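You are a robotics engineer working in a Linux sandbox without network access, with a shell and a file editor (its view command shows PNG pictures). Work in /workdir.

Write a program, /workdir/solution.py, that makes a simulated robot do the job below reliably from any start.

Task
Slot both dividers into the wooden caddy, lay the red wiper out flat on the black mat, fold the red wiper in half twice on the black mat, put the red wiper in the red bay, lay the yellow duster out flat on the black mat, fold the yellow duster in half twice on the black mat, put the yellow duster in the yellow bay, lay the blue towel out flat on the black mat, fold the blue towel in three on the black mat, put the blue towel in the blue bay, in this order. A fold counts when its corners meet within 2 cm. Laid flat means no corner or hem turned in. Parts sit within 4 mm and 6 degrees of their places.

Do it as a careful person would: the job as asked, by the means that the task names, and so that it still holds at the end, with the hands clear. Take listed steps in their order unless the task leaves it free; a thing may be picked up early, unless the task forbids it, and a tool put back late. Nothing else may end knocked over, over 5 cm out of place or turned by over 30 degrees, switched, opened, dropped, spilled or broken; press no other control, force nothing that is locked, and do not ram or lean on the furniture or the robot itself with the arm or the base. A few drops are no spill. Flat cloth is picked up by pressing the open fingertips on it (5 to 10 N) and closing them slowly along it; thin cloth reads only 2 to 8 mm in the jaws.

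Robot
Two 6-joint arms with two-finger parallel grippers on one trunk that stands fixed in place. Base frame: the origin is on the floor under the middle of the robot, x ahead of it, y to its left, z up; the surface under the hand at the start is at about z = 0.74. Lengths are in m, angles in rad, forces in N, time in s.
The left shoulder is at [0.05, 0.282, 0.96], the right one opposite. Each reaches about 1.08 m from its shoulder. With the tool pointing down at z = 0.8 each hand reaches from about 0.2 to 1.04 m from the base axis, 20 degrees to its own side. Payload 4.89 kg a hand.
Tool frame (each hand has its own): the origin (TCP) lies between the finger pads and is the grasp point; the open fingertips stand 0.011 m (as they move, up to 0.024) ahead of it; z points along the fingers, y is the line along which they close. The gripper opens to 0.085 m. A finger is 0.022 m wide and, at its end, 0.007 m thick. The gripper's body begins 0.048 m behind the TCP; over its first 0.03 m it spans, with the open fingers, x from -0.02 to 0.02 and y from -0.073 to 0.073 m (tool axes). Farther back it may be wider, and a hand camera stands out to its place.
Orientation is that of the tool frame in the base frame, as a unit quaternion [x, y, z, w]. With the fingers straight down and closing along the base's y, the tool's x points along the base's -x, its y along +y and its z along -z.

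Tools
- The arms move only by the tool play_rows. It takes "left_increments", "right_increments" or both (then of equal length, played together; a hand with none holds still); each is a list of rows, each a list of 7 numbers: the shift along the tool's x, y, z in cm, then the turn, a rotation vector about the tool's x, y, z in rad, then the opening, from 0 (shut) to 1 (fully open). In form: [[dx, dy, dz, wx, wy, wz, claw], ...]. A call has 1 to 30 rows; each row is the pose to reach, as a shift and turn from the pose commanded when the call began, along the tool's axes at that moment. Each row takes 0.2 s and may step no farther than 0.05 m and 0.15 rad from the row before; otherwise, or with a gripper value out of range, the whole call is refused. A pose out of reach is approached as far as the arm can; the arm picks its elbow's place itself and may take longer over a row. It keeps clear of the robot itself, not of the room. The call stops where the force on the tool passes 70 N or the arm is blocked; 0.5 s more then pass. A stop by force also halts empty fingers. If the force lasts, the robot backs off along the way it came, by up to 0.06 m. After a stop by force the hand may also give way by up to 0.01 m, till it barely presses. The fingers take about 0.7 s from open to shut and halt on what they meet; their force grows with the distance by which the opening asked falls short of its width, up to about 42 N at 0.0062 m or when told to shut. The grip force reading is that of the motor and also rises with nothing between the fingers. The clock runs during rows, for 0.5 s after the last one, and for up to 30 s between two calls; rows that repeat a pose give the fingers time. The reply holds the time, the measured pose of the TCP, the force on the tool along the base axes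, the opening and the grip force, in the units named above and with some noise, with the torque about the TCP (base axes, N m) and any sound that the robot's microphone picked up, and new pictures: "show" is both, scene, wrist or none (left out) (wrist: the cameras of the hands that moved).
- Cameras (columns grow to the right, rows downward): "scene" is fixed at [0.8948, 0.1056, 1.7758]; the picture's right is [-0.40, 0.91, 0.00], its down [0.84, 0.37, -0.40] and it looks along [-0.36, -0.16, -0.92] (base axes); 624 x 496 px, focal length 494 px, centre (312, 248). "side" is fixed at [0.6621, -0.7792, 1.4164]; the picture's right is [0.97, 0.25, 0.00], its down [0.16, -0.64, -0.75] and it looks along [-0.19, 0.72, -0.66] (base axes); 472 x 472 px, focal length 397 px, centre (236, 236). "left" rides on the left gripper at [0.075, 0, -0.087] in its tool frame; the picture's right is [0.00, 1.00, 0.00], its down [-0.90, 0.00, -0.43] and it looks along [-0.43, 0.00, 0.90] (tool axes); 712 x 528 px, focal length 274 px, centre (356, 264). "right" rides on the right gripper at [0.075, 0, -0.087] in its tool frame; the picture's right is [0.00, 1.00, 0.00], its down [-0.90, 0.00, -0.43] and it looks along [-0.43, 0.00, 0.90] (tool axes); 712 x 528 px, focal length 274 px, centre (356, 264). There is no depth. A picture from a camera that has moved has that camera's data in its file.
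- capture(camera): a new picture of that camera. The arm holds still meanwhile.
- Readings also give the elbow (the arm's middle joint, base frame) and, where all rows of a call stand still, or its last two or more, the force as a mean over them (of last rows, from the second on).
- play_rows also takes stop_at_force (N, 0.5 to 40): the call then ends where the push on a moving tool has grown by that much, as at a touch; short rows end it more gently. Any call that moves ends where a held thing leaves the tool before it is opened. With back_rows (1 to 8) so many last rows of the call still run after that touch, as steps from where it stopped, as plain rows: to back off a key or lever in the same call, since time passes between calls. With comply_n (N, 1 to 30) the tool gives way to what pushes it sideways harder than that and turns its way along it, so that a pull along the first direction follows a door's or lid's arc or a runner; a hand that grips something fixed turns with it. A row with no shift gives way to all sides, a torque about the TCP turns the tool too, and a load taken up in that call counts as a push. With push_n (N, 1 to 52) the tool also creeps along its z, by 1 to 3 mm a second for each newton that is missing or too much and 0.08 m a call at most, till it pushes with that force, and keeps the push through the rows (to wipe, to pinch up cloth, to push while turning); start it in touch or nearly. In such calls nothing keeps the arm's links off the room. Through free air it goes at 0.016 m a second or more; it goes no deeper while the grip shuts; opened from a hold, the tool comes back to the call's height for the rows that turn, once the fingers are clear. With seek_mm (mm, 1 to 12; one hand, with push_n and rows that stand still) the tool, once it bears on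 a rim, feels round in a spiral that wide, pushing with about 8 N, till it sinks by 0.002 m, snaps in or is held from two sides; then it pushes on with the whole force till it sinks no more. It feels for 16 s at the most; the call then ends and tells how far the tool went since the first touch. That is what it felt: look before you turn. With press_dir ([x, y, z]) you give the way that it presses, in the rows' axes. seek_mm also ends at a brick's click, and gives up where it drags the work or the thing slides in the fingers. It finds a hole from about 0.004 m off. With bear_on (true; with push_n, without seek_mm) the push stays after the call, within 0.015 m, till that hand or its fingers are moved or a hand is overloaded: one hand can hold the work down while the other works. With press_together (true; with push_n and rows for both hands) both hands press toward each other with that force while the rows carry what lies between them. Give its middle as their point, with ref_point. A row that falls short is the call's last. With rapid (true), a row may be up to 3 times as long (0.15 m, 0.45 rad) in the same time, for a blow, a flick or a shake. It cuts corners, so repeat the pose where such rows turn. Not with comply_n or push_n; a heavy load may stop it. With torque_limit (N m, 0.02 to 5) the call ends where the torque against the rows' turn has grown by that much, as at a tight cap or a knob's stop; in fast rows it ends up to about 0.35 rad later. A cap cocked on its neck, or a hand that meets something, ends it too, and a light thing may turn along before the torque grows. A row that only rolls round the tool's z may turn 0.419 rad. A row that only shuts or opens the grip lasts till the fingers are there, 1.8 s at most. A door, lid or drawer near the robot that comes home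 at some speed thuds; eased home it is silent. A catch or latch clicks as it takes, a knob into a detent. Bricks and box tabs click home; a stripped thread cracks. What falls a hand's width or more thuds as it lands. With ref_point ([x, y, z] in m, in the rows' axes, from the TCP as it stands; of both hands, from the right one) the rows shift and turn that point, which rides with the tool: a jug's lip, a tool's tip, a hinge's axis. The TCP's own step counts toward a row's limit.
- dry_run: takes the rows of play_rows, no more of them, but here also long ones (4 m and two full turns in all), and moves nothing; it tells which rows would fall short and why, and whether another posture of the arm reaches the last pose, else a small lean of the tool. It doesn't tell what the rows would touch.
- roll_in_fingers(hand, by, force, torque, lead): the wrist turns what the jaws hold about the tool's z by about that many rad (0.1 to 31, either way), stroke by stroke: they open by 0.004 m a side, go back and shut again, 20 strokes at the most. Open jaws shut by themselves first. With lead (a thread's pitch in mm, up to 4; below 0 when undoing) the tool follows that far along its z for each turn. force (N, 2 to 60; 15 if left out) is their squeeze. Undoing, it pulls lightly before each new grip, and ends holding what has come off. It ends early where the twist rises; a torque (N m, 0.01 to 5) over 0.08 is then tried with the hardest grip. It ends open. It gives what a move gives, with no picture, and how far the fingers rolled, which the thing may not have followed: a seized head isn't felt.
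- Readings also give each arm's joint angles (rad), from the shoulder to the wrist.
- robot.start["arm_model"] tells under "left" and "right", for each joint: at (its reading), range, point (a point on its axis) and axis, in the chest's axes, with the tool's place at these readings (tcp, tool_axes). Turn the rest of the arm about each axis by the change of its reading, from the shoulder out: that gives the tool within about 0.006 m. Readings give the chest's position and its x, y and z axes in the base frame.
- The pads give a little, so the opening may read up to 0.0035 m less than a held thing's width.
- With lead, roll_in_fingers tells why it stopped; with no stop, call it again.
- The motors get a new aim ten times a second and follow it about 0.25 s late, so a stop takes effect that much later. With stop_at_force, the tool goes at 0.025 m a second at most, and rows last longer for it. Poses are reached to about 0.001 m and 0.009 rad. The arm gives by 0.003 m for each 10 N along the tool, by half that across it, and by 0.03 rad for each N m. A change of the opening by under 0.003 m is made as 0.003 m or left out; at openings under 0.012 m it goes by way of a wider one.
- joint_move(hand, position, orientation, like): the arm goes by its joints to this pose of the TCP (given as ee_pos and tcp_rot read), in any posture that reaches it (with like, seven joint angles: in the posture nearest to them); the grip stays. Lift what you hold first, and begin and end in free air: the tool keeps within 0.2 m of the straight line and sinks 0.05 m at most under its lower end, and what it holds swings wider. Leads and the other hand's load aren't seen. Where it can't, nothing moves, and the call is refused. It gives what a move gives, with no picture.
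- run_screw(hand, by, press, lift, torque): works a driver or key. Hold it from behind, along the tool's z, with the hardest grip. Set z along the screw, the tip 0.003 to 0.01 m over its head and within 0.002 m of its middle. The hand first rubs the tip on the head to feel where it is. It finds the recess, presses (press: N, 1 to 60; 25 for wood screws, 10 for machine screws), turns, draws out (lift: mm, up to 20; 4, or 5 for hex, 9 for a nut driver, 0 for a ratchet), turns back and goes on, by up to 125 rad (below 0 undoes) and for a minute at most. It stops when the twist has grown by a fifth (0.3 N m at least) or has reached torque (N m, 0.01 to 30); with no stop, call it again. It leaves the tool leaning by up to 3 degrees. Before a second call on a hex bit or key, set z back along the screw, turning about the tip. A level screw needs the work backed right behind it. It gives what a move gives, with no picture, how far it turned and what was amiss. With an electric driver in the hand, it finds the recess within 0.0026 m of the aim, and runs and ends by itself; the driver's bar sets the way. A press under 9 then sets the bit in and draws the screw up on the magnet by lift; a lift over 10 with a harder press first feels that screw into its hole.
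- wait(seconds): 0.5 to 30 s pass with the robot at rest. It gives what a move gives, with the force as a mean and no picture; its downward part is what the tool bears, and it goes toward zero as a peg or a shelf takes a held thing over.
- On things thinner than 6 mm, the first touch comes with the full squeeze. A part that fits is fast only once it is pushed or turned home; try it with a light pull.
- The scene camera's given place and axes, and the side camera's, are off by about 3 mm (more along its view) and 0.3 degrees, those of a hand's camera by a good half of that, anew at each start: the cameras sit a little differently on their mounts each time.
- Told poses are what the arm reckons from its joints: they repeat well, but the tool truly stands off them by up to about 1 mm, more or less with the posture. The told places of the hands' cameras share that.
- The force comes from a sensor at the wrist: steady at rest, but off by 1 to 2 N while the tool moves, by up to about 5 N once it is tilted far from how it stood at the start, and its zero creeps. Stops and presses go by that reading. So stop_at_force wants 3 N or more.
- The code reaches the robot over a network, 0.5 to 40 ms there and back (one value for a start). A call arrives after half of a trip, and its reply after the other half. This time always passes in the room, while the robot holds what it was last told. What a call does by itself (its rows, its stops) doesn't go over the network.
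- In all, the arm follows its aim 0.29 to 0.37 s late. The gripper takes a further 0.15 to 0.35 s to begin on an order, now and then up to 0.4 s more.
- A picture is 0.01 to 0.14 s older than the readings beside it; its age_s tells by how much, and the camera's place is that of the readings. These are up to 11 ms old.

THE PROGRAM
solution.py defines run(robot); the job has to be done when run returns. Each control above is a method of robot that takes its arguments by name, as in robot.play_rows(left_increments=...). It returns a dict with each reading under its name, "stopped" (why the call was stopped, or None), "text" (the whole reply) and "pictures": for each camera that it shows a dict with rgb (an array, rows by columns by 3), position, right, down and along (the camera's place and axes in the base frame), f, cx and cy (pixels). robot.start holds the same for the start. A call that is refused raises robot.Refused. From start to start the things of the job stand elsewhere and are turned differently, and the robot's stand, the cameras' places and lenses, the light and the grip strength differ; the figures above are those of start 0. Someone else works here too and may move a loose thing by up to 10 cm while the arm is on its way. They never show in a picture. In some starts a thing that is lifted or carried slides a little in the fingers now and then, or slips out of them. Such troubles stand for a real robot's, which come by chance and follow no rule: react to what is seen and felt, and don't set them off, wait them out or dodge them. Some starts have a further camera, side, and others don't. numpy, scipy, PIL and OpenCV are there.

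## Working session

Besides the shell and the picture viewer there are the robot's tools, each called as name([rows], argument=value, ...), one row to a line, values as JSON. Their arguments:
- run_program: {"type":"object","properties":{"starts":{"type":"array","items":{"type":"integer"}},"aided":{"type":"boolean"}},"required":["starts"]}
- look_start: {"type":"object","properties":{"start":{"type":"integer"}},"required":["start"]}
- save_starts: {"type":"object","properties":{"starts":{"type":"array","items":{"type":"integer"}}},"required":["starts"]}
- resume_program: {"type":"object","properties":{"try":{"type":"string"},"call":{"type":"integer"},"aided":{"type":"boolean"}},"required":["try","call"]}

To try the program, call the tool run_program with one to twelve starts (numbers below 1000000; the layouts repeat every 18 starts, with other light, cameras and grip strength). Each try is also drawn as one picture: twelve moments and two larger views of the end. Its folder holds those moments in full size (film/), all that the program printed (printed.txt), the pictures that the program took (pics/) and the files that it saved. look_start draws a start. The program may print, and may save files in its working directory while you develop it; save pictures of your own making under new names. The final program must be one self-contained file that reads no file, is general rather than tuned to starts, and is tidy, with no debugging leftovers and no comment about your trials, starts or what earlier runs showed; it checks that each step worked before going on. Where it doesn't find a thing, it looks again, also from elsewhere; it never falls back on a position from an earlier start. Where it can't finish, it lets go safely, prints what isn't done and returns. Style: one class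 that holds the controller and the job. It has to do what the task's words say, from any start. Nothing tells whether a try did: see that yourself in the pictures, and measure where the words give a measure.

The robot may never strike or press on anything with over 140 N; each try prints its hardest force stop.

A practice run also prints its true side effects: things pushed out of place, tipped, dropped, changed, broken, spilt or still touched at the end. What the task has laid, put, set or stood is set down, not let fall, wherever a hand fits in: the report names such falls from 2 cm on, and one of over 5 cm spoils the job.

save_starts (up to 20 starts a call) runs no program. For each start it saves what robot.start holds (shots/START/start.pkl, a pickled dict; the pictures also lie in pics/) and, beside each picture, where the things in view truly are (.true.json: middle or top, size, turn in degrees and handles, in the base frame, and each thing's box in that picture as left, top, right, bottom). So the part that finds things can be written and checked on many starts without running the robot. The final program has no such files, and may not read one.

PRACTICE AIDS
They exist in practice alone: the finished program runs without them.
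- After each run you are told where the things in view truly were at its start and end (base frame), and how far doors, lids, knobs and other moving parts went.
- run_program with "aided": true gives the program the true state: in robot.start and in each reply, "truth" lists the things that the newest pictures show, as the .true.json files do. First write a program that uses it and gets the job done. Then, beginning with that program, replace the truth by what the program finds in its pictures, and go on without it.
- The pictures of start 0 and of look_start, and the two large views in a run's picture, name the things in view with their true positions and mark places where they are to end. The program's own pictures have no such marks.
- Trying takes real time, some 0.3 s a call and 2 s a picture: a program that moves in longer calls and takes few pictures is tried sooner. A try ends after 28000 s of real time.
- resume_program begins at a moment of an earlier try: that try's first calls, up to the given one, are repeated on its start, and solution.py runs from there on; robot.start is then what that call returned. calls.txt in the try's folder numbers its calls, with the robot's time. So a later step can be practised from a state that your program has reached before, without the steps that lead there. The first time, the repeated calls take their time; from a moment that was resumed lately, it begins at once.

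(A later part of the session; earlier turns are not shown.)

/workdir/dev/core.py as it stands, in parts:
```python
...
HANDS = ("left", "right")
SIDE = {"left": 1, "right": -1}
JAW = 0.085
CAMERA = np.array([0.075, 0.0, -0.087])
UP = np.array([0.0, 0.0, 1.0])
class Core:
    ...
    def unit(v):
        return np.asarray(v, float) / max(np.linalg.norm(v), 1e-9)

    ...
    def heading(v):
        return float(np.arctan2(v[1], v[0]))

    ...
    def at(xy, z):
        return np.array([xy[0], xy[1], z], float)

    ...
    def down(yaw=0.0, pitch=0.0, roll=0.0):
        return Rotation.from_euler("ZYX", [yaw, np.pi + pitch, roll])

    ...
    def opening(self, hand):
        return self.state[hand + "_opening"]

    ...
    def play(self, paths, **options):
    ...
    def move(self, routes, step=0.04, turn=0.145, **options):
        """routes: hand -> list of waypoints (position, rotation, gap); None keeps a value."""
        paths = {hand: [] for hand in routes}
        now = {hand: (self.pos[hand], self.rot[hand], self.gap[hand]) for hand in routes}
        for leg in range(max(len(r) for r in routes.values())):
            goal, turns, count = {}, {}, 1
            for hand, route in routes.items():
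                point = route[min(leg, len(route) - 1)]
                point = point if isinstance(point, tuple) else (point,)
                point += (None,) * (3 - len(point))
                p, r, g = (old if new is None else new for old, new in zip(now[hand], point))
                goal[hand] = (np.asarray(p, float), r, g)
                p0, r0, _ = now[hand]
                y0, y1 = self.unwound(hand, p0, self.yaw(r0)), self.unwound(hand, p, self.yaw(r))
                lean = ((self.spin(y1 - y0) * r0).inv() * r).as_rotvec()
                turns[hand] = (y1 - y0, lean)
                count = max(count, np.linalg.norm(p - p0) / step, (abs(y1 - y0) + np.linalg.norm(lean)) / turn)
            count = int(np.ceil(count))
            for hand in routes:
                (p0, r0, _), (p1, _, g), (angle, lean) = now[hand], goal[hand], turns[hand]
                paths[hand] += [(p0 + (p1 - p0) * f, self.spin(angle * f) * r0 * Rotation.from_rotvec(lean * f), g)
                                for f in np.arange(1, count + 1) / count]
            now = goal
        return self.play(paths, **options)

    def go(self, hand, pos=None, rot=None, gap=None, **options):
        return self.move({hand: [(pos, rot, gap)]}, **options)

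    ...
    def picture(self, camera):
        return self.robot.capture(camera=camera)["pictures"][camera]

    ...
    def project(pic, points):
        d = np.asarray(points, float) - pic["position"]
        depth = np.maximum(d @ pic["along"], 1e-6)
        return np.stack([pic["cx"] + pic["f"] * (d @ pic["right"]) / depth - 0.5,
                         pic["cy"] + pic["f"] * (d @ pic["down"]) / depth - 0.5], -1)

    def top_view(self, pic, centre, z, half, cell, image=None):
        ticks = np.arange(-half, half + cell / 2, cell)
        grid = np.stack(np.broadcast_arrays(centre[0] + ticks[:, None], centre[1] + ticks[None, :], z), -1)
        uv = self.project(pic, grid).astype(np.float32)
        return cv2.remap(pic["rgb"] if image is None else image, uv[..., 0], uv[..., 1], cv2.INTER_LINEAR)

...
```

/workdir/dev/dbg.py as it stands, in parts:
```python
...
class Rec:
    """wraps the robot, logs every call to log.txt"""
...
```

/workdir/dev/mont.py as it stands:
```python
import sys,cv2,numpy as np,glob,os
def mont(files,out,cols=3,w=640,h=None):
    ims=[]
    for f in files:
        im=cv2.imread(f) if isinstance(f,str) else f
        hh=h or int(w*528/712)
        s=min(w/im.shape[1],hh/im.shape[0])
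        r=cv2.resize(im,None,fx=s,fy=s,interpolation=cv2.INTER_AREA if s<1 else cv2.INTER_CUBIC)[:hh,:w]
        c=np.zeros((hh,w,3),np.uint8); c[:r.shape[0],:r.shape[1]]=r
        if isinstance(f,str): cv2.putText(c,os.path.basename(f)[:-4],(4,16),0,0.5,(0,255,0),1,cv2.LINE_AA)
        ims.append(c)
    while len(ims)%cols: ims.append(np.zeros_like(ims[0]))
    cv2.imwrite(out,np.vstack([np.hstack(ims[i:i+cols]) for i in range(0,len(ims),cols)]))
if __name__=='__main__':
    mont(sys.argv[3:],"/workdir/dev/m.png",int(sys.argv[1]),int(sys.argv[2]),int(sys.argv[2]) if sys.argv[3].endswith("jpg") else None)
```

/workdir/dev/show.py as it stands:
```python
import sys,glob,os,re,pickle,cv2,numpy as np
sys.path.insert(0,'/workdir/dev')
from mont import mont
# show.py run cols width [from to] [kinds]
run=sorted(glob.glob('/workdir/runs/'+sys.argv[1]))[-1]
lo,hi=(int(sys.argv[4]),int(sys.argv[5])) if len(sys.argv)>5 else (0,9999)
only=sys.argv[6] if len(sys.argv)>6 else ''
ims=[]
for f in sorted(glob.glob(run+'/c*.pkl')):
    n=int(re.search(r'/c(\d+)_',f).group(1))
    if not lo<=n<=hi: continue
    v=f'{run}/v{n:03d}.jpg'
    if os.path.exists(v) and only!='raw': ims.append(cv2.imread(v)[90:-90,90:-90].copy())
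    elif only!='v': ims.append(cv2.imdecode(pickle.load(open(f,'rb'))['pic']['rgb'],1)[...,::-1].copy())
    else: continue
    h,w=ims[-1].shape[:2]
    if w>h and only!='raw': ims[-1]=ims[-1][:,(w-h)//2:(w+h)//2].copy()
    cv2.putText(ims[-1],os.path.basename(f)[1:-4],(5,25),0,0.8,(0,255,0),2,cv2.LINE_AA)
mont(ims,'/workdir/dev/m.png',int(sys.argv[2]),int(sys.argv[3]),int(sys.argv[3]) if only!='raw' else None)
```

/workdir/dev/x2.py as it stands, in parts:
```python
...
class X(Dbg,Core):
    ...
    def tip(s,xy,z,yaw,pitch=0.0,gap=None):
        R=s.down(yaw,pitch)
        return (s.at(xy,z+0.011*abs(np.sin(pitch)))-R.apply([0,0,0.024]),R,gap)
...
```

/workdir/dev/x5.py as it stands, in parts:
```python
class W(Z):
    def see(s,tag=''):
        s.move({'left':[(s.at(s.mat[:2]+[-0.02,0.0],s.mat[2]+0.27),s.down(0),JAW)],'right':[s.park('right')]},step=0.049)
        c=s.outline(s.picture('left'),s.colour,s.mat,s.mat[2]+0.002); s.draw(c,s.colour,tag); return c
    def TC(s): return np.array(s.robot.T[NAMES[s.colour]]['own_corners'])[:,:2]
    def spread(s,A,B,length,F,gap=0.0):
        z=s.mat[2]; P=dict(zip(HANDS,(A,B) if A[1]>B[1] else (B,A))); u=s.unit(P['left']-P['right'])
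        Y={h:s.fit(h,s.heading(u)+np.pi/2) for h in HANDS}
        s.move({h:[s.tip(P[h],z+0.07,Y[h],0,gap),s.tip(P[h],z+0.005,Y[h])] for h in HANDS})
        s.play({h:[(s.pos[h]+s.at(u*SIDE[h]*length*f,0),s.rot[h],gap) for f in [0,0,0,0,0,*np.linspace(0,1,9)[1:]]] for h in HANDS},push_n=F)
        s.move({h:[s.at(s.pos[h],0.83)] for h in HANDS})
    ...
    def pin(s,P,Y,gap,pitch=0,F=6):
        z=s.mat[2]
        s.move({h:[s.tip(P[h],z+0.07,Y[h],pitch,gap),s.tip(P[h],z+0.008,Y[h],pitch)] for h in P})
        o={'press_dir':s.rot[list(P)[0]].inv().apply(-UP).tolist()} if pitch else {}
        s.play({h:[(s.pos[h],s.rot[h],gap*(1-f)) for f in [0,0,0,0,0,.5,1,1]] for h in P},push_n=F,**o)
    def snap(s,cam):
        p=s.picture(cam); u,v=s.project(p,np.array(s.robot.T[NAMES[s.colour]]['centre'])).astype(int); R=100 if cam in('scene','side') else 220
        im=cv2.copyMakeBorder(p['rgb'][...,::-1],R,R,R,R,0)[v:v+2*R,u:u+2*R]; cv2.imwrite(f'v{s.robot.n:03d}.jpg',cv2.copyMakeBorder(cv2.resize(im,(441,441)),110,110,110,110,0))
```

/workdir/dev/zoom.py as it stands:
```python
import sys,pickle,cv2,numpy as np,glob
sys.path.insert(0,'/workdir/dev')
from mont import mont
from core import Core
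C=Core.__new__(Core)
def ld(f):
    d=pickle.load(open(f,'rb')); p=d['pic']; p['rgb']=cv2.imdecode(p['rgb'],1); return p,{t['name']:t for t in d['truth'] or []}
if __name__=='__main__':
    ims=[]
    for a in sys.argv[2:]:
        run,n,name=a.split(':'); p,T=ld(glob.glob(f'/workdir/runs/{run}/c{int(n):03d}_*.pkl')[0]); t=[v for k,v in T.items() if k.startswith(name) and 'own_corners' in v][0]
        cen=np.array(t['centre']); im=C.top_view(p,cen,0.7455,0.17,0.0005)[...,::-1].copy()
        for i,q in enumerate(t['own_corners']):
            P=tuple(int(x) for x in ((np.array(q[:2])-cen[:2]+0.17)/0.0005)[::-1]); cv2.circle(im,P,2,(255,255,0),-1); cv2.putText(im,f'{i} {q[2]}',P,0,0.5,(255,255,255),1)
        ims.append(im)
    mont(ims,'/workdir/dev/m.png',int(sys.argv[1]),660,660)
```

View /workdir/dev/m.png

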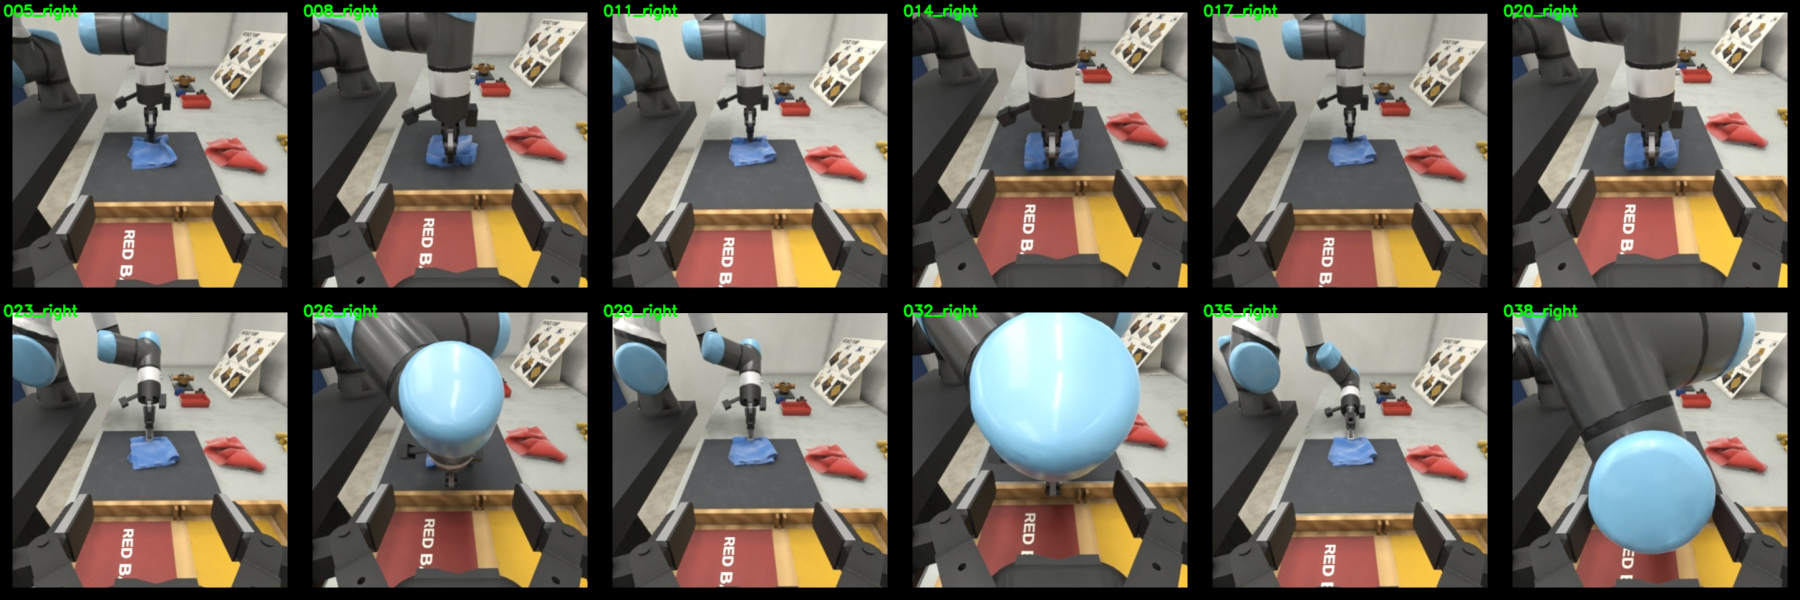

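```bash
cd /workdir
cat > dev/e17.py <<'EOF'
def run(robot):
    r=Rec(robot); s=W(r); s.colour='blue'; s.picture('left'); s.mat=m=np.array([0.412,0.125,0.744]); z=m[2]; h='left'
    p=s.TC().mean(0)
    s.move({h:[(s.at(p,z+0.08),s.down(0.8),JAW),s.at(p,z+0.017)]})
    s.play({h:[(s.pos[h]+s.at(m[:2]-p,0)*f,s.down(0.8-1.57*f),JAW) for f in[0,0,0,0,*np.linspace(0,1,14)]]},push_n=6)
    s.go(h,s.pos[h]+UP*0.06); s.see('twist')
    for var,a,b,gap in(('H2',0.046,0.014,0.046),('H1',0.016,0.042,0.044),('H2',0.023,0.014,0.035),('H1',0.016,0.021,0.034)):
        T=s.TC(); e=s.unit(T[1]-T[0]); n=np.array([e[1],-e[0]]); t=s.heading(n)
        P={'left':T[1]-e*a+n*b,'right':T[0]+e*a+n*b}; Y={h:0 if var=='H2' else -SIDE[h]*np.pi/2 for h in HANDS}
        s.pin(P,{h:Y[h]+t for h in HANDS},gap)
        d=np.linalg.norm(P['left']-P['right'])-(0.03 if var=='H2' else 0)
        Wp=lambda path:{h:[s.tip(m[:2]+[x,SIDE[h]*d/2],z+zz,Y[h]) for x,zz in path] for h in HANDS}
        s.move(Wp([(-0.1,0.03),(0.05,0.2),(0.22,0.27)])); tag=f'{var} {a} {b} {s.opening("left")*1e3:.1f} {s.opening("right")*1e3:.1f}'; s.snap('side')
        xe=-0.127+b
        s.move(Wp([(0.22,0.24),(0.12,0.2),(xe+0.03,0.04),(xe-0.01,0.03),(xe,0.006)]),step=0.035)
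        sh={h:np.array([0,SIDE[h]*gap*0.45,0] if var=='H2' else [-gap*0.45,0,0]) for h in HANDS}
        s.play({h:[(s.pos[h]+sh[h]*min(f,1),s.rot[h],gap*f) for f in [0,0,0,0,.25,.5,.75,1,1.2,1.2]] for h in HANDS},push_n=5)
        s.move({h:[s.at(s.pos[h],0.84)] for h in HANDS}); s.see(tag)
EOF
cat dev/core.py dev/dbg.py dev/x2.py dev/x4.py dev/x5.py dev/e17.py > solution.py; ls shots/5/pics
```

```text
000_left.json
000_left.png
000_left.true.json
000_right.json
000_right.png
000_right.true.json
000_scene.json
000_scene.png
000_scene.true.json
000_side.json
000_side.png
000_side.true.json
```

resume_program(try="012_start5", call=30, aided=true)

```text
start 5: the program ran to its end; ended at 163 s after 42 calls; force stops 1, the hardest at 79 N; side effects: none; picture: runs/018_start5/film.png
truly, at the start (base frame, m): long divider middle [0.761, -0.22, 0.772], turned -88.0 degrees; short divider middle [0.721, -0.221, 0.772], turned -88.0 degrees; red wiper middle [0.653, 0.142, 0.754], its own corners [[0.596, 0.221, 0.741], [0.612, 0.161, 0.741], [0.692, 0.138, 0.763], [0.605, 0.202, 0.748]], 25% lying open; black mat top [0.412, 0.125, 0.744], turned -90.0 degrees; red bay top [0.372, -0.155, 0.746], turned -90.0 degrees; yellow duster middle [0.87, 0.131, 0.754], its own corners [[0.867, 0.245, 0.743], [0.844, 0.157, 0.74], [0.877, -0.004, 0.741], [0.867, 0.17, 0.76]], 21% lying open; yellow bay top [0.562, -0.155, 0.746], turned -90.0 degrees; blue towel middle [0.619, 0.416, 0.759], its own corners [[0.63, 0.484, 0.744], [0.669, 0.4, 0.741], [0.603, 0.33, 0.741], [0.506, 0.376, 0.741]], 27% lying open; blue bay top [0.467, -0.31, 0.746], turned -90.0 degrees; divider rest middle [0.741, -0.221, 0.752], turned -88.0 degrees; wooden caddy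 middle [0.467, -0.225, 0.762], turned -90.0 degrees; red scrap tray middle [0.627, 0.565, 0.756], turned -90.0 degrees
truly, at the end (base frame, m): long divider middle [0.761, -0.22, 0.772], turned -88.0 degrees; short divider middle [0.721, -0.221, 0.772], turned -88.0 degrees; red wiper middle [0.651, 0.141, 0.753], its own corners [[0.595, 0.222, 0.741], [0.612, 0.162, 0.741], [0.69, 0.138, 0.765], [0.594, 0.201, 0.741]], 26% lying open; black mat top [0.412, 0.125, 0.744], turned -90.0 degrees; red bay top [0.372, -0.155, 0.746], turned -90.0 degrees; yellow duster middle [0.87, 0.131, 0.754], its own corners [[0.867, 0.245, 0.743], [0.844, 0.157, 0.74], [0.877, -0.004, 0.741], [0.867, 0.17, 0.76]], 21% lying open; yellow bay top [0.562, -0.155, 0.746], turned -90.0 degrees; blue towel middle [0.396, 0.134, 0.747], its own corners [[0.266, 0.023, 0.745], [0.261, 0.236, 0.745], [0.532, 0.255, 0.745], [0.522, 0.013, 0.749]], 93% lying open; blue bay top [0.467, -0.31, 0.746], turned -90.0 degrees; wooden caddy middle [0.467, -0.225, 0.762], turned -90.0 degrees; divider rest middle [0.741, -0.221, 0.752], turned -88.0 degrees; short stitching lock middle [0.622, -0.54, 0.748], turned -96.0 degrees
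```

```bash
cd /workdir; grep -E "truth|STOP|TXT" runs/018_start5/log.txt | cut -c1-230;  python3 dev/show.py '018*' 5 390 0 99 v
```

```text
  * truth {'centre': [0.41, 0.125, 0.748], 'top_z': 0.766, 'own_corners': [[0.299, -0.014, 0.745], [0.254, 0.156, 0.745], [0.495, 0.283, 0.745], [0.564, 0.053, 0.747]], 'lies_open': 0.85}
#7 74.4  | L [0.2812, 0.1282, 0.8396] F[0.9, -0.2, -0.9] o46.0 g0.1 j6 0.745 | R [0.3101, 0.0094, 0.8352] F[0.7, -0.2, -0.2] o45.6 g0.0 j6 0.478 STOP stopped in row 11 (left hand): the force on the tool passed its limit at 79 N (t
#8 77.3 {'push_n': 6} | L [0.2805, 0.1279, 0.8273] F[0.3, -0.3, 0.3] o0.0 g30.9 j6 0.757 | R [0.3095, 0.0099, 0.8216] F[-0.1, -0.1, 0.4] o0.0 g31.6 j6 0.489 TXT stops so far: 1, the hardest at 79 N
#9 78.6  | L [0.3106, 0.1611, 0.8044] F[-10.0, 48.8, 19.0] o0.0 g31.0 j6 0.382 | R [0.3127, 0.0518, 0.7954] F[10.0, -48.5, -18.6] o0.0 g31.5 j6 0.747 TXT right hand out of reach, approached as far as the arm can: row 3 (row 3: the
#11 79.5  | L [0.3339, 0.1581, 0.8182] F[-20.8, 42.3, 15.3] o0.0 g30.2 j6 0.347 | R [0.3163, 0.0537, 0.7972] F[20.8, -42.1, -15.6] o0.0 g31.1 j6 0.759 TXT right hand out of reach, approached as far as the arm can: row 1 (row 1: th
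#12 82.4 {'push_n': 5} | L [0.338, 0.1703, 0.8064] F[0.7, -0.2, 0.0] o55.6 g0.0 j6 0.382 | R [0.3121, 0.0448, 0.7747] F[-0.3, 0.2, 0.5] o55.2 g0.1 j6 0.721 TXT stops so far: 1, the hardest at 79 N
#13 83.5  | L [0.3379, 0.1707, 0.8399] F[0.1, 0.1, -0.1] o55.6 g0.2 j6 0.382 | R [0.3122, 0.045, 0.8401] F[0.0, 0.9, -0.5] o55.2 g0.0 j6 0.721 TXT stops so far: 1, the hardest at 79 N
#14 86.1  | L [0.3922, 0.1256, 1.0141] F[-0.2, -0.1, -0.9] o85.3 g0.0 j6 0.422 | R [0.4418, -0.2341, 1.0009] F[-0.3, -0.1, -0.1] o85.3 g0.0 j6 0.134 TXT stops so far: 1, the hardest at 79 N
  * truth {'centre': [0.41, 0.125, 0.748], 'top_z': 0.766, 'own_corners': [[0.299, -0.014, 0.745], [0.254, 0.156, 0.745], [0.495, 0.283, 0.745], [0.564, 0.053, 0.747]], 'lies_open': 0.85}
#16 89.9  | L [0.2996, 0.1516, 0.7763] F[0.5, -0.5, -0.2] o44.1 g0.0 j6 -0.85 | R [0.3352, 0.012, 0.7761] F[0.2, 0.3, 0.4] o44.1 g0.1 j6 -1.086 TXT stops so far: 1, the hardest at 79 N
#17 98.8 {'push_n': 6} | L [0.299, 0.151, 0.7696] F[-0.9, 0.3, 7.6] o2.1 g38.5 j6 -0.848 | R [0.3354, 0.0125, 0.7694] F[0.2, -0.9, 5.0] o2.1 g38.6 j6 -1.086 TXT stops so far: 1, the hardest at 79 N
#18 102.1  | L [0.6321, 0.1994, 1.0364] F[-0.1, -0.5, -0.5] o2.1 g39.2 j6 -1.424 | R [0.6318, 0.0538, 1.036] F[-0.6, -0.1, -0.3] o2.1 g38.8 j6 -1.059 TXT stops so far: 1, the hardest at 79 N
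#20 106.0  | L [0.3263, 0.195, 0.7748] F[-0.1, -0.4, 0.9] o2.1 g38.4 j6 -1.267 | R [0.3272, 0.0519, 0.7744] F[-0.2, -0.2, 0.6] o2.1 g39.1 j6 -0.764 TXT stops so far: 1, the hardest at 79 N
#21 108.7 {'push_n': 5} | L [0.3068, 0.1954, 0.7681] F[0.4, -0.4, 0.0] o52.7 g0.0 j6 -1.248 | R [0.3077, 0.0523, 0.7659] F[0.5, 0.2, 2.9] o53.1 g0.1 j6 -0.737 TXT stops so far: 1, the hardest at 79 N
#22 109.8  | L [0.3067, 0.1953, 0.8401] F[-0.6, -0.5, 0.4] o52.7 g0.0 j6 -1.248 | R [0.3068, 0.0519, 0.8391] F[-0.2, -0.1, -0.5] o53.1 g0.0 j6 -0.735 TXT stops so far: 1, the hardest at 79 N
#23 112.8  | L [0.3926, 0.1258, 1.0141] F[0.5, -0.5, -0.4] o84.8 g0.1 j6 0.421 | R [0.4421, -0.2343, 1.0008] F[0.0, 0.0, 0.3] o85.3 g0.1 j6 0.138 TXT stops so far: 1, the hardest at 79 N
  * truth {'centre': [0.406, 0.139, 0.749], 'top_z': 0.773, 'own_corners': [[0.264, 0.038, 0.745], [0.266, 0.202, 0.748], [0.528, 0.268, 0.745], [0.537, 0.024, 0.747]], 'lies_open': 0.84}
#25 116.0  | L [0.2782, 0.1823, 0.7765] F[-2.3, 20.0, 0.7] o35.3 g0.1 j6 0.346 | R [0.2787, 0.0558, 0.7744] F[3.0, -20.8, -1.2] o34.0 g0.0 j6 0.883 TXT stops so far: 1, the hardest at 79 N
#26 127.9 {'push_n': 6} | L [0.2782, 0.181, 0.7695] F[-2.4, 10.0, 8.0] o0.0 g31.5 j6 0.375 | R [0.2784, 0.0595, 0.7693] F[3.7, -9.7, 7.0] o2.1 g6.3 j6 0.902 TXT stops so far: 1, the hardest at 79 N
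#27 129.0  | L [0.2988, 0.1808, 0.7849] F[2.3, 49.8, 2.6] o0.0 g31.4 j6 0.337 | R [0.3008, 0.0649, 0.785] F[-2.5, -49.3, -3.5] o2.1 g6.4 j6 0.848 TXT left hand out of reach, approached as far as the arm can: row 2 (row 2: the arm 
#29 129.9  | L [0.3039, 0.1789, 0.7886] F[11.5, 39.4, -6.1] o0.0 g30.5 j6 0.339 | R [0.3241, 0.0687, 0.8016] F[-11.8, -40.3, 7.3] o2.1 g3.2 j6 0.791 TXT left hand out of reach, approached as far as the arm can: row 1 (row 1: the a
#30 132.6 {'push_n': 5} | L [0.2996, 0.1872, 0.7732] F[0.1, -0.9, 0.0] o41.6 g0.1 j6 0.375 | R [0.3307, 0.0642, 0.8013] F[-0.5, 0.0, 0.4] o42.4 g0.1 j6 0.833 TXT stops so far: 1, the hardest at 79 N
#31 133.7  | L [0.299, 0.1871, 0.8392] F[-0.2, -0.4, -0.8] o41.6 g0.1 j6 0.374 | R [0.3307, 0.0641, 0.8397] F[-0.2, 0.0, -0.4] o42.4 g0.0 j6 0.833 TXT stops so far: 1, the hardest at 79 N
#32 136.0  | L [0.3923, 0.1247, 1.0146] F[0.2, 0.0, -0.3] o85.3 g0.0 j6 0.421 | R [0.442, -0.2342, 1.0004] F[0.4, 0.1, -0.2] o85.3 g0.1 j6 0.133 TXT stops so far: 1, the hardest at 79 N
  * truth {'centre': [0.404, 0.143, 0.748], 'top_z': 0.773, 'own_corners': [[0.272, 0.046, 0.745], [0.268, 0.222, 0.748], [0.533, 0.265, 0.745], [0.53, 0.023, 0.747]], 'lies_open': 0.87}
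#34 139.4  | L [0.29, 0.2066, 0.7768] F[0.8, -0.1, -0.4] o34.0 g0.0 j6 -1.237 | R [0.2921, 0.0625, 0.776] F[0.0, -0.1, 0.3] o34.0 g0.0 j6 -0.728 TXT stops so far: 1, the hardest at 79 N
#35 149.5 {'push_n': 6} | L [0.2898, 0.2062, 0.7694] F[-2.3, -0.2, 20.6] o2.3 g38.5 j6 -1.236 | R [0.2923, 0.0628, 0.7698] F[-0.1, -0.2, 4.5] o3.2 g9.6 j6 -0.728 TXT stops so far: 1, the hardest at 79 N
#36 152.6  | L [0.6317, 0.1968, 1.0365] F[0.2, -0.8, -0.8] o2.3 g38.6 j6 -1.417 | R [0.6326, 0.0537, 1.0346] F[0.0, 0.1, -0.8] o3.2 g9.4 j6 -1.059 TXT stops so far: 1, the hardest at 79 N
#38 156.5  | L [0.3054, 0.1978, 0.7746] F[0.5, -0.4, -0.9] o2.3 g39.0 j6 -1.25 | R [0.305, 0.0521, 0.7753] F[0.3, 0.0, 0.5] o3.2 g9.2 j6 -0.733 TXT stops so far: 1, the hardest at 79 N
#39 159.2 {'push_n': 5} | L [0.2906, 0.1979, 0.7675] F[0.6, 0.8, 8.6] o41.6 g1.2 j6 -1.23 | R [0.2902, 0.0518, 0.7674] F[0.7, -1.5, 6.9] o41.6 g0.8 j6 -0.712 TXT stops so far: 1, the hardest at 79 N
#40 160.3  | L [0.2904, 0.1978, 0.8377] F[0.0, -0.5, -0.6] o41.2 g0.1 j6 -1.232 | R [0.2898, 0.0519, 0.8373] F[0.4, -0.1, -0.4] o41.6 g0.1 j6 -0.71 TXT stops so far: 1, the hardest at 79 N
#41 163.2  | L [0.3921, 0.124, 1.0135] F[0.3, -0.7, -0.7] o84.8 g0.2 j6 0.426 | R [0.4428, -0.2349, 1.0009] F[-0.1, 0.3, 0.5] o85.3 g0.2 j6 0.131 TXT stops so far: 1, the hardest at 79 N
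  * truth {'centre': [0.396, 0.134, 0.747], 'top_z': 0.76, 'own_corners': [[0.266, 0.023, 0.745], [0.261, 0.236, 0.745], [0.532, 0.255, 0.745], [0.522, 0.013, 0.749]], 'lies_open': 0.93}
```

View /workdir/dev/m.png

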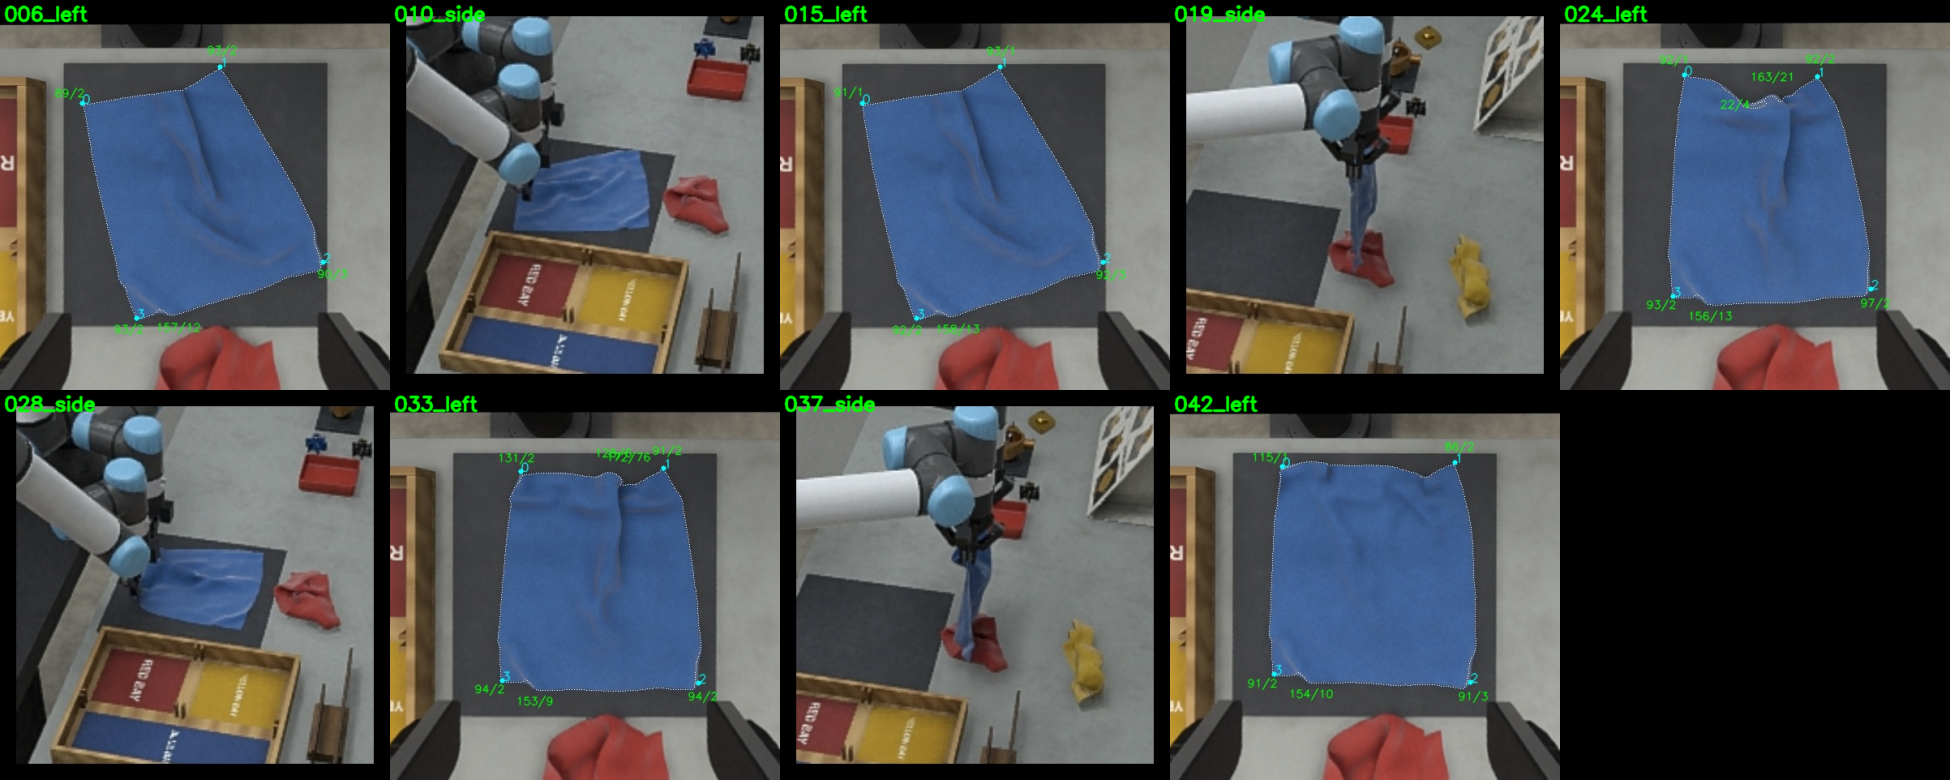

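```bash
cd /workdir
python3 - <<'EOF'
import sys; sys.path.insert(0,'dev')
from zoom import *
ims={'red':[],'yellow':[],'blue':[]}
for f in sorted(glob.glob('runs/01[023]_*/c003_left.pkl')+glob.glob('runs/008*/c003_left.pkl')):
    p,T=ld(f)
    for n in('red wiper','yellow duster','blue towel'):
        if n not in T: continue
        t=T[n]; cen=np.array(t['centre'])
        if np.linalg.norm(cen[:2]-np.array(p['position'])[:2]-[0.1,0])>0.12: continue
        im=C.top_view(p,cen,0.742,0.14,0.001)[...,::-1].copy()
        for i,q in enumerate(t['own_corners']):
            P=tuple(int(x) for x in ((np.array(q[:2])-cen[:2]+0.14)/0.001)[::-1]); cv2.circle(im,P,2,(255,255,0),-1); cv2.putText(im,f'{i}',P,0,0.5,(255,255,255),1)
        cv2.putText(im,f.split('/')[1],(5,15),0,0.5,(0,255,0),1); ims[n.split()[0]].append(im)
print({k:len(v) for k,v in ims.items()})
mont(sum([(v+[v[0]*0]*7)[:7] for v in ims.values()],[]),'dev/m.png',7,280,280)
EOF
```

```text
{'red': 19, 'yellow': 4, 'blue': 11}
```

View /workdir/dev/m.png

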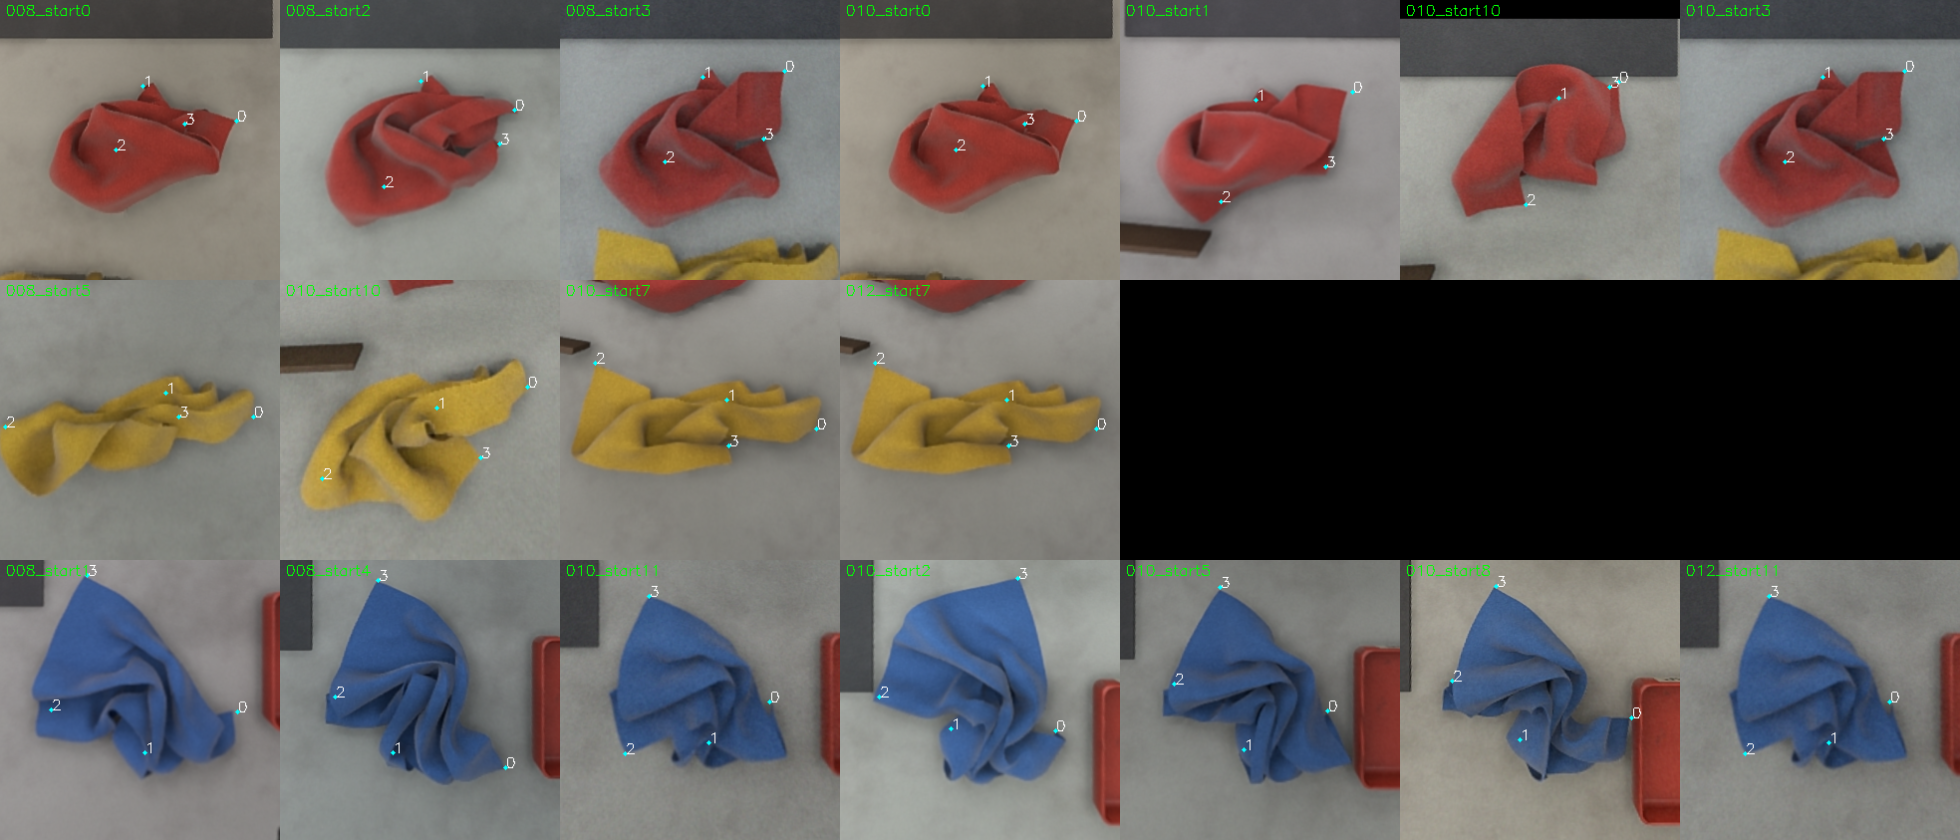

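```bash
cd /workdir && cat >> dev/x5.py <<'EOF'
    def close(s,p,yaw,pitch=0.6,dist=0.14,h='left',R=110):
        rot=s.down(yaw,pitch); p=s.at(p,0.747); pos=p-rot.apply([-0.43,0,0.9])*dist-rot.apply(CAMERA)
        s.move({h:[(s.at(pos,max(pos[2],0.83)),rot,JAW),pos]}); pic=s.picture(h); u,v=s.project(pic,p).astype(int)
        im=pic['rgb'][v-R:v+R,u-R:u+R,::-1]; im=np.clip((im-30.)*1.5,0,255).astype(np.uint8)
        cv2.imwrite(f'v{s.robot.n:03d}.jpg',cv2.copyMakeBorder(cv2.resize(im,(481,481),interpolation=cv2.INTER_CUBIC),90,90,90,90,0))
EOF
cat > dev/e18.py <<'EOF'
def run(robot):
    r=Rec(robot); s=W(r); s.colour='blue'; s.picture('left'); s.mat=m=np.array([0.412,0.125,0.744]); z=m[2]; h='left'
    def both():
        T=s.TC()
        for i in(2,3):
            p=T[i]+s.unit(T.mean(0)-T[i])*0.025
            s.close(p,-1.57,0.3); s.close(p,-1.57,1.2,0.17,R=90)
        s.go(h,s.pos[h]+UP*0.05)
    both()
    def I(i,j,a,b):
        T=s.TC(); k=(2*i-j)%4; return T[i]+s.unit(T[j]-T[i])*a+s.unit(T[k]-T[i])*b
    for i,j in((2,1),(3,0)):
        s.spread(I(i,j,0.016,0.012),I(j,i,0.05,0.012),0.022,10)
    s.see('y')
    s.spread(I(3,0,0.014,0.014),I(1,0,0.09,0.09),0.03,12)
    s.see('d'); both()
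EOF
cat dev/core.py dev/dbg.py dev/x2.py dev/x4.py dev/x5.py dev/e18.py > solution.py
```

```text
(no output)
```

resume_program(try="012_start5", call=30, aided=true)

```text
start 5: the program ran to its end; ended at 113 s after 32 calls; force stops 1, the hardest at 70 N; side effects: none; picture: runs/019_start5/film.png
truly, at the start (base frame, m): long divider middle [0.761, -0.22, 0.772], turned -88.0 degrees; short divider middle [0.721, -0.221, 0.772], turned -88.0 degrees; red wiper middle [0.653, 0.142, 0.754], its own corners [[0.596, 0.221, 0.741], [0.612, 0.161, 0.741], [0.692, 0.138, 0.763], [0.605, 0.202, 0.748]], 25% lying open; black mat top [0.412, 0.125, 0.744], turned -90.0 degrees; red bay top [0.372, -0.155, 0.746], turned -90.0 degrees; yellow duster middle [0.87, 0.131, 0.754], its own corners [[0.867, 0.245, 0.743], [0.844, 0.157, 0.74], [0.877, -0.004, 0.741], [0.867, 0.17, 0.76]], 21% lying open; yellow bay top [0.562, -0.155, 0.746], turned -90.0 degrees; blue towel middle [0.619, 0.416, 0.759], its own corners [[0.63, 0.484, 0.744], [0.669, 0.4, 0.741], [0.603, 0.33, 0.741], [0.506, 0.376, 0.741]], 27% lying open; blue bay top [0.467, -0.31, 0.746], turned -90.0 degrees; divider rest middle [0.741, -0.221, 0.752], turned -88.0 degrees; wooden caddy middle [0.467, -0.225, 0.762], turned -90.0 degrees; red scrap tray middle [0.627, 0.565, 0.756], turned -90.0 degrees
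truly, at the end (base frame, m): long divider middle [0.761, -0.22, 0.772], turned -88.0 degrees; short divider middle [0.721, -0.221, 0.772], turned -88.0 degrees; red wiper middle [0.652, 0.142, 0.754], its own corners [[0.596, 0.222, 0.741], [0.612, 0.162, 0.741], [0.692, 0.138, 0.764], [0.604, 0.205, 0.746]], 25% lying open; black mat top [0.412, 0.125, 0.744], turned -90.0 degrees; red bay top [0.372, -0.155, 0.746], turned -90.0 degrees; yellow duster middle [0.87, 0.131, 0.754], its own corners [[0.867, 0.245, 0.743], [0.844, 0.157, 0.74], [0.877, -0.004, 0.741], [0.867, 0.17, 0.76]], 21% lying open; yellow bay top [0.562, -0.155, 0.746], turned -90.0 degrees; blue towel middle [0.39, 0.098, 0.747], its own corners [[0.526, -0.016, 0.745], [0.271, -0.032, 0.745], [0.286, 0.24, 0.745], [0.525, 0.199, 0.748]], 87% lying open; blue bay top [0.467, -0.31, 0.746], turned -90.0 degrees; wooden caddy middle [0.467, -0.225, 0.762], turned -90.0 degrees; divider rest middle [0.741, -0.221, 0.752], turned -88.0 degrees; short stitching lock middle [0.622, -0.54, 0.748], turned -96.0 degrees
```

```bash
cd /workdir; grep -E "truth|STOP|TXT|push_n" runs/019_start5/log.txt | cut -c1-200;  python3 dev/show.py '019*' 5 390 0 99 v
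```

```text
#12 80.8 {'push_n': 10} | L [0.3245, 0.2412, 0.7697] F[0.0, 0.3, 1.7] o0.0 g31.5 j6 0.058 | R [0.3033, 0.0434, 0.7693] F[-0.1, 0.0, 3.9] o0.0 g31.6 j6 0.937 STOP stopped in row 6 (left hand): the forc
#13 81.9  | L [0.323, 0.2417, 0.8293] F[0.5, -0.2, -0.1] o0.0 g31.3 j6 0.056 | R [0.3029, 0.0433, 0.8293] F[0.0, 0.3, -0.1] o0.0 g31.4 j6 0.939 TXT stops so far: 1, the hardest at 70 N
#14 84.2  | L [0.5138, 0.2525, 0.7737] F[0.4, 0.1, 0.0] o0.0 g31.5 j6 0.136 | R [0.5267, 0.0467, 0.7743] F[0.3, -0.1, 0.2] o0.0 g31.6 j6 0.517 TXT stops so far: 1, the hardest at 70 N
#15 87.5 {'push_n': 10} | L [0.5121, 0.273, 0.7694] F[0.7, -6.5, 9.5] o0.0 g31.4 j6 0.087 | R [0.5282, 0.0277, 0.769] F[-1.2, 7.6, 10.4] o0.0 g30.8 j6 0.487 TXT stops so far: 1, the hardest at 70 N
#16 88.6  | L [0.5111, 0.2747, 0.8263] F[0.1, 0.5, -0.1] o0.0 g31.0 j6 0.087 | R [0.5275, 0.0249, 0.8248] F[-0.2, 0.4, -0.3] o0.0 g31.5 j6 0.487 TXT stops so far: 1, the hardest at 70 N
#17 90.7  | L [0.3923, 0.125, 1.0141] F[0.3, 0.0, -0.8] o84.8 g0.1 j6 0.424 | R [0.4411, -0.2341, 1.0001] F[0.0, 0.3, -0.1] o85.3 g0.1 j6 0.129 TXT stops so far: 1, the hardest at 70 N
  * truth {'centre': [0.411, 0.128, 0.746], 'top_z': 0.757, 'own_corners': [[0.54, -0.009, 0.745], [0.287, -0.008, 0.745], [0.305, 0.26, 0.745], [0.533, 0.263, 0.748]], 'lies_open': 0.97}
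#19 93.9  | L [0.52, 0.2487, 0.773] F[0.6, 0.3, 0.1] o0.0 g30.2 j6 -0.602 | R [0.3832, 0.0818, 0.7728] F[0.2, -0.2, 0.5] o0.0 g28.3 j6 1.457 TXT stops so far: 1, the hardest at 70 N
#20 97.2 {'push_n': 12} | L [0.5374, 0.2696, 0.7693] F[-5.0, -7.0, 11.8] o0.0 g30.2 j6 -0.653 | R [0.3671, 0.0611, 0.769] F[5.4, 7.3, 11.8] o0.0 g29.1 j6 1.45 TXT stops so far: 1, the hardest at 70 N
#21 98.3  | L [0.539, 0.2719, 0.8253] F[0.4, 0.4, -0.3] o0.0 g29.9 j6 -0.653 | R [0.3638, 0.0578, 0.8238] F[0.0, -0.2, -0.1] o0.0 g29.3 j6 1.45 TXT stops so far: 1, the hardest at 70 N
#22 100.6  | L [0.3912, 0.1255, 1.014] F[0.1, 0.0, -0.6] o85.3 g0.1 j6 0.424 | R [0.441, -0.2343, 1.0013] F[-0.4, 0.1, 0.2] o84.8 g0.0 j6 0.134 TXT stops so far: 1, the hardest at 70 N
  * truth {'centre': [0.39, 0.098, 0.747], 'top_z': 0.771, 'own_corners': [[0.526, -0.016, 0.745], [0.271, -0.032, 0.745], [0.286, 0.24, 0.745], [0.525, 0.199, 0.748]], 'lies_open': 0.87}
#24 104.4  | L [0.3019, 0.1946, 0.7793] F[0.5, -1.0, -0.2] o85.3 g0.0 j6 -1.019 TXT stops so far: 1, the hardest at 70 N
#26 106.9  | L [0.3019, 0.1578, 0.7684] F[2.0, -2.1, -0.3] o85.3 g0.0 j6 -0.297 TXT stops so far: 1, the hardest at 70 N
#28 109.5  | L [0.5059, 0.1577, 0.7805] F[0.0, 0.0, -0.6] o85.3 g0.1 j6 -1.154 TXT stops so far: 1, the hardest at 70 N
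#30 112.0  | L [0.5058, 0.1211, 0.7697] F[1.9, -1.9, -0.7] o85.3 g0.1 j6 -0.429 TXT stops so far: 1, the hardest at 70 N
#32 113.1  | L [0.5058, 0.1211, 0.8195] F[1.9, -2.3, -0.4] o85.3 g0.0 j6 -0.435 TXT stops so far: 1, the hardest at 70 N
```

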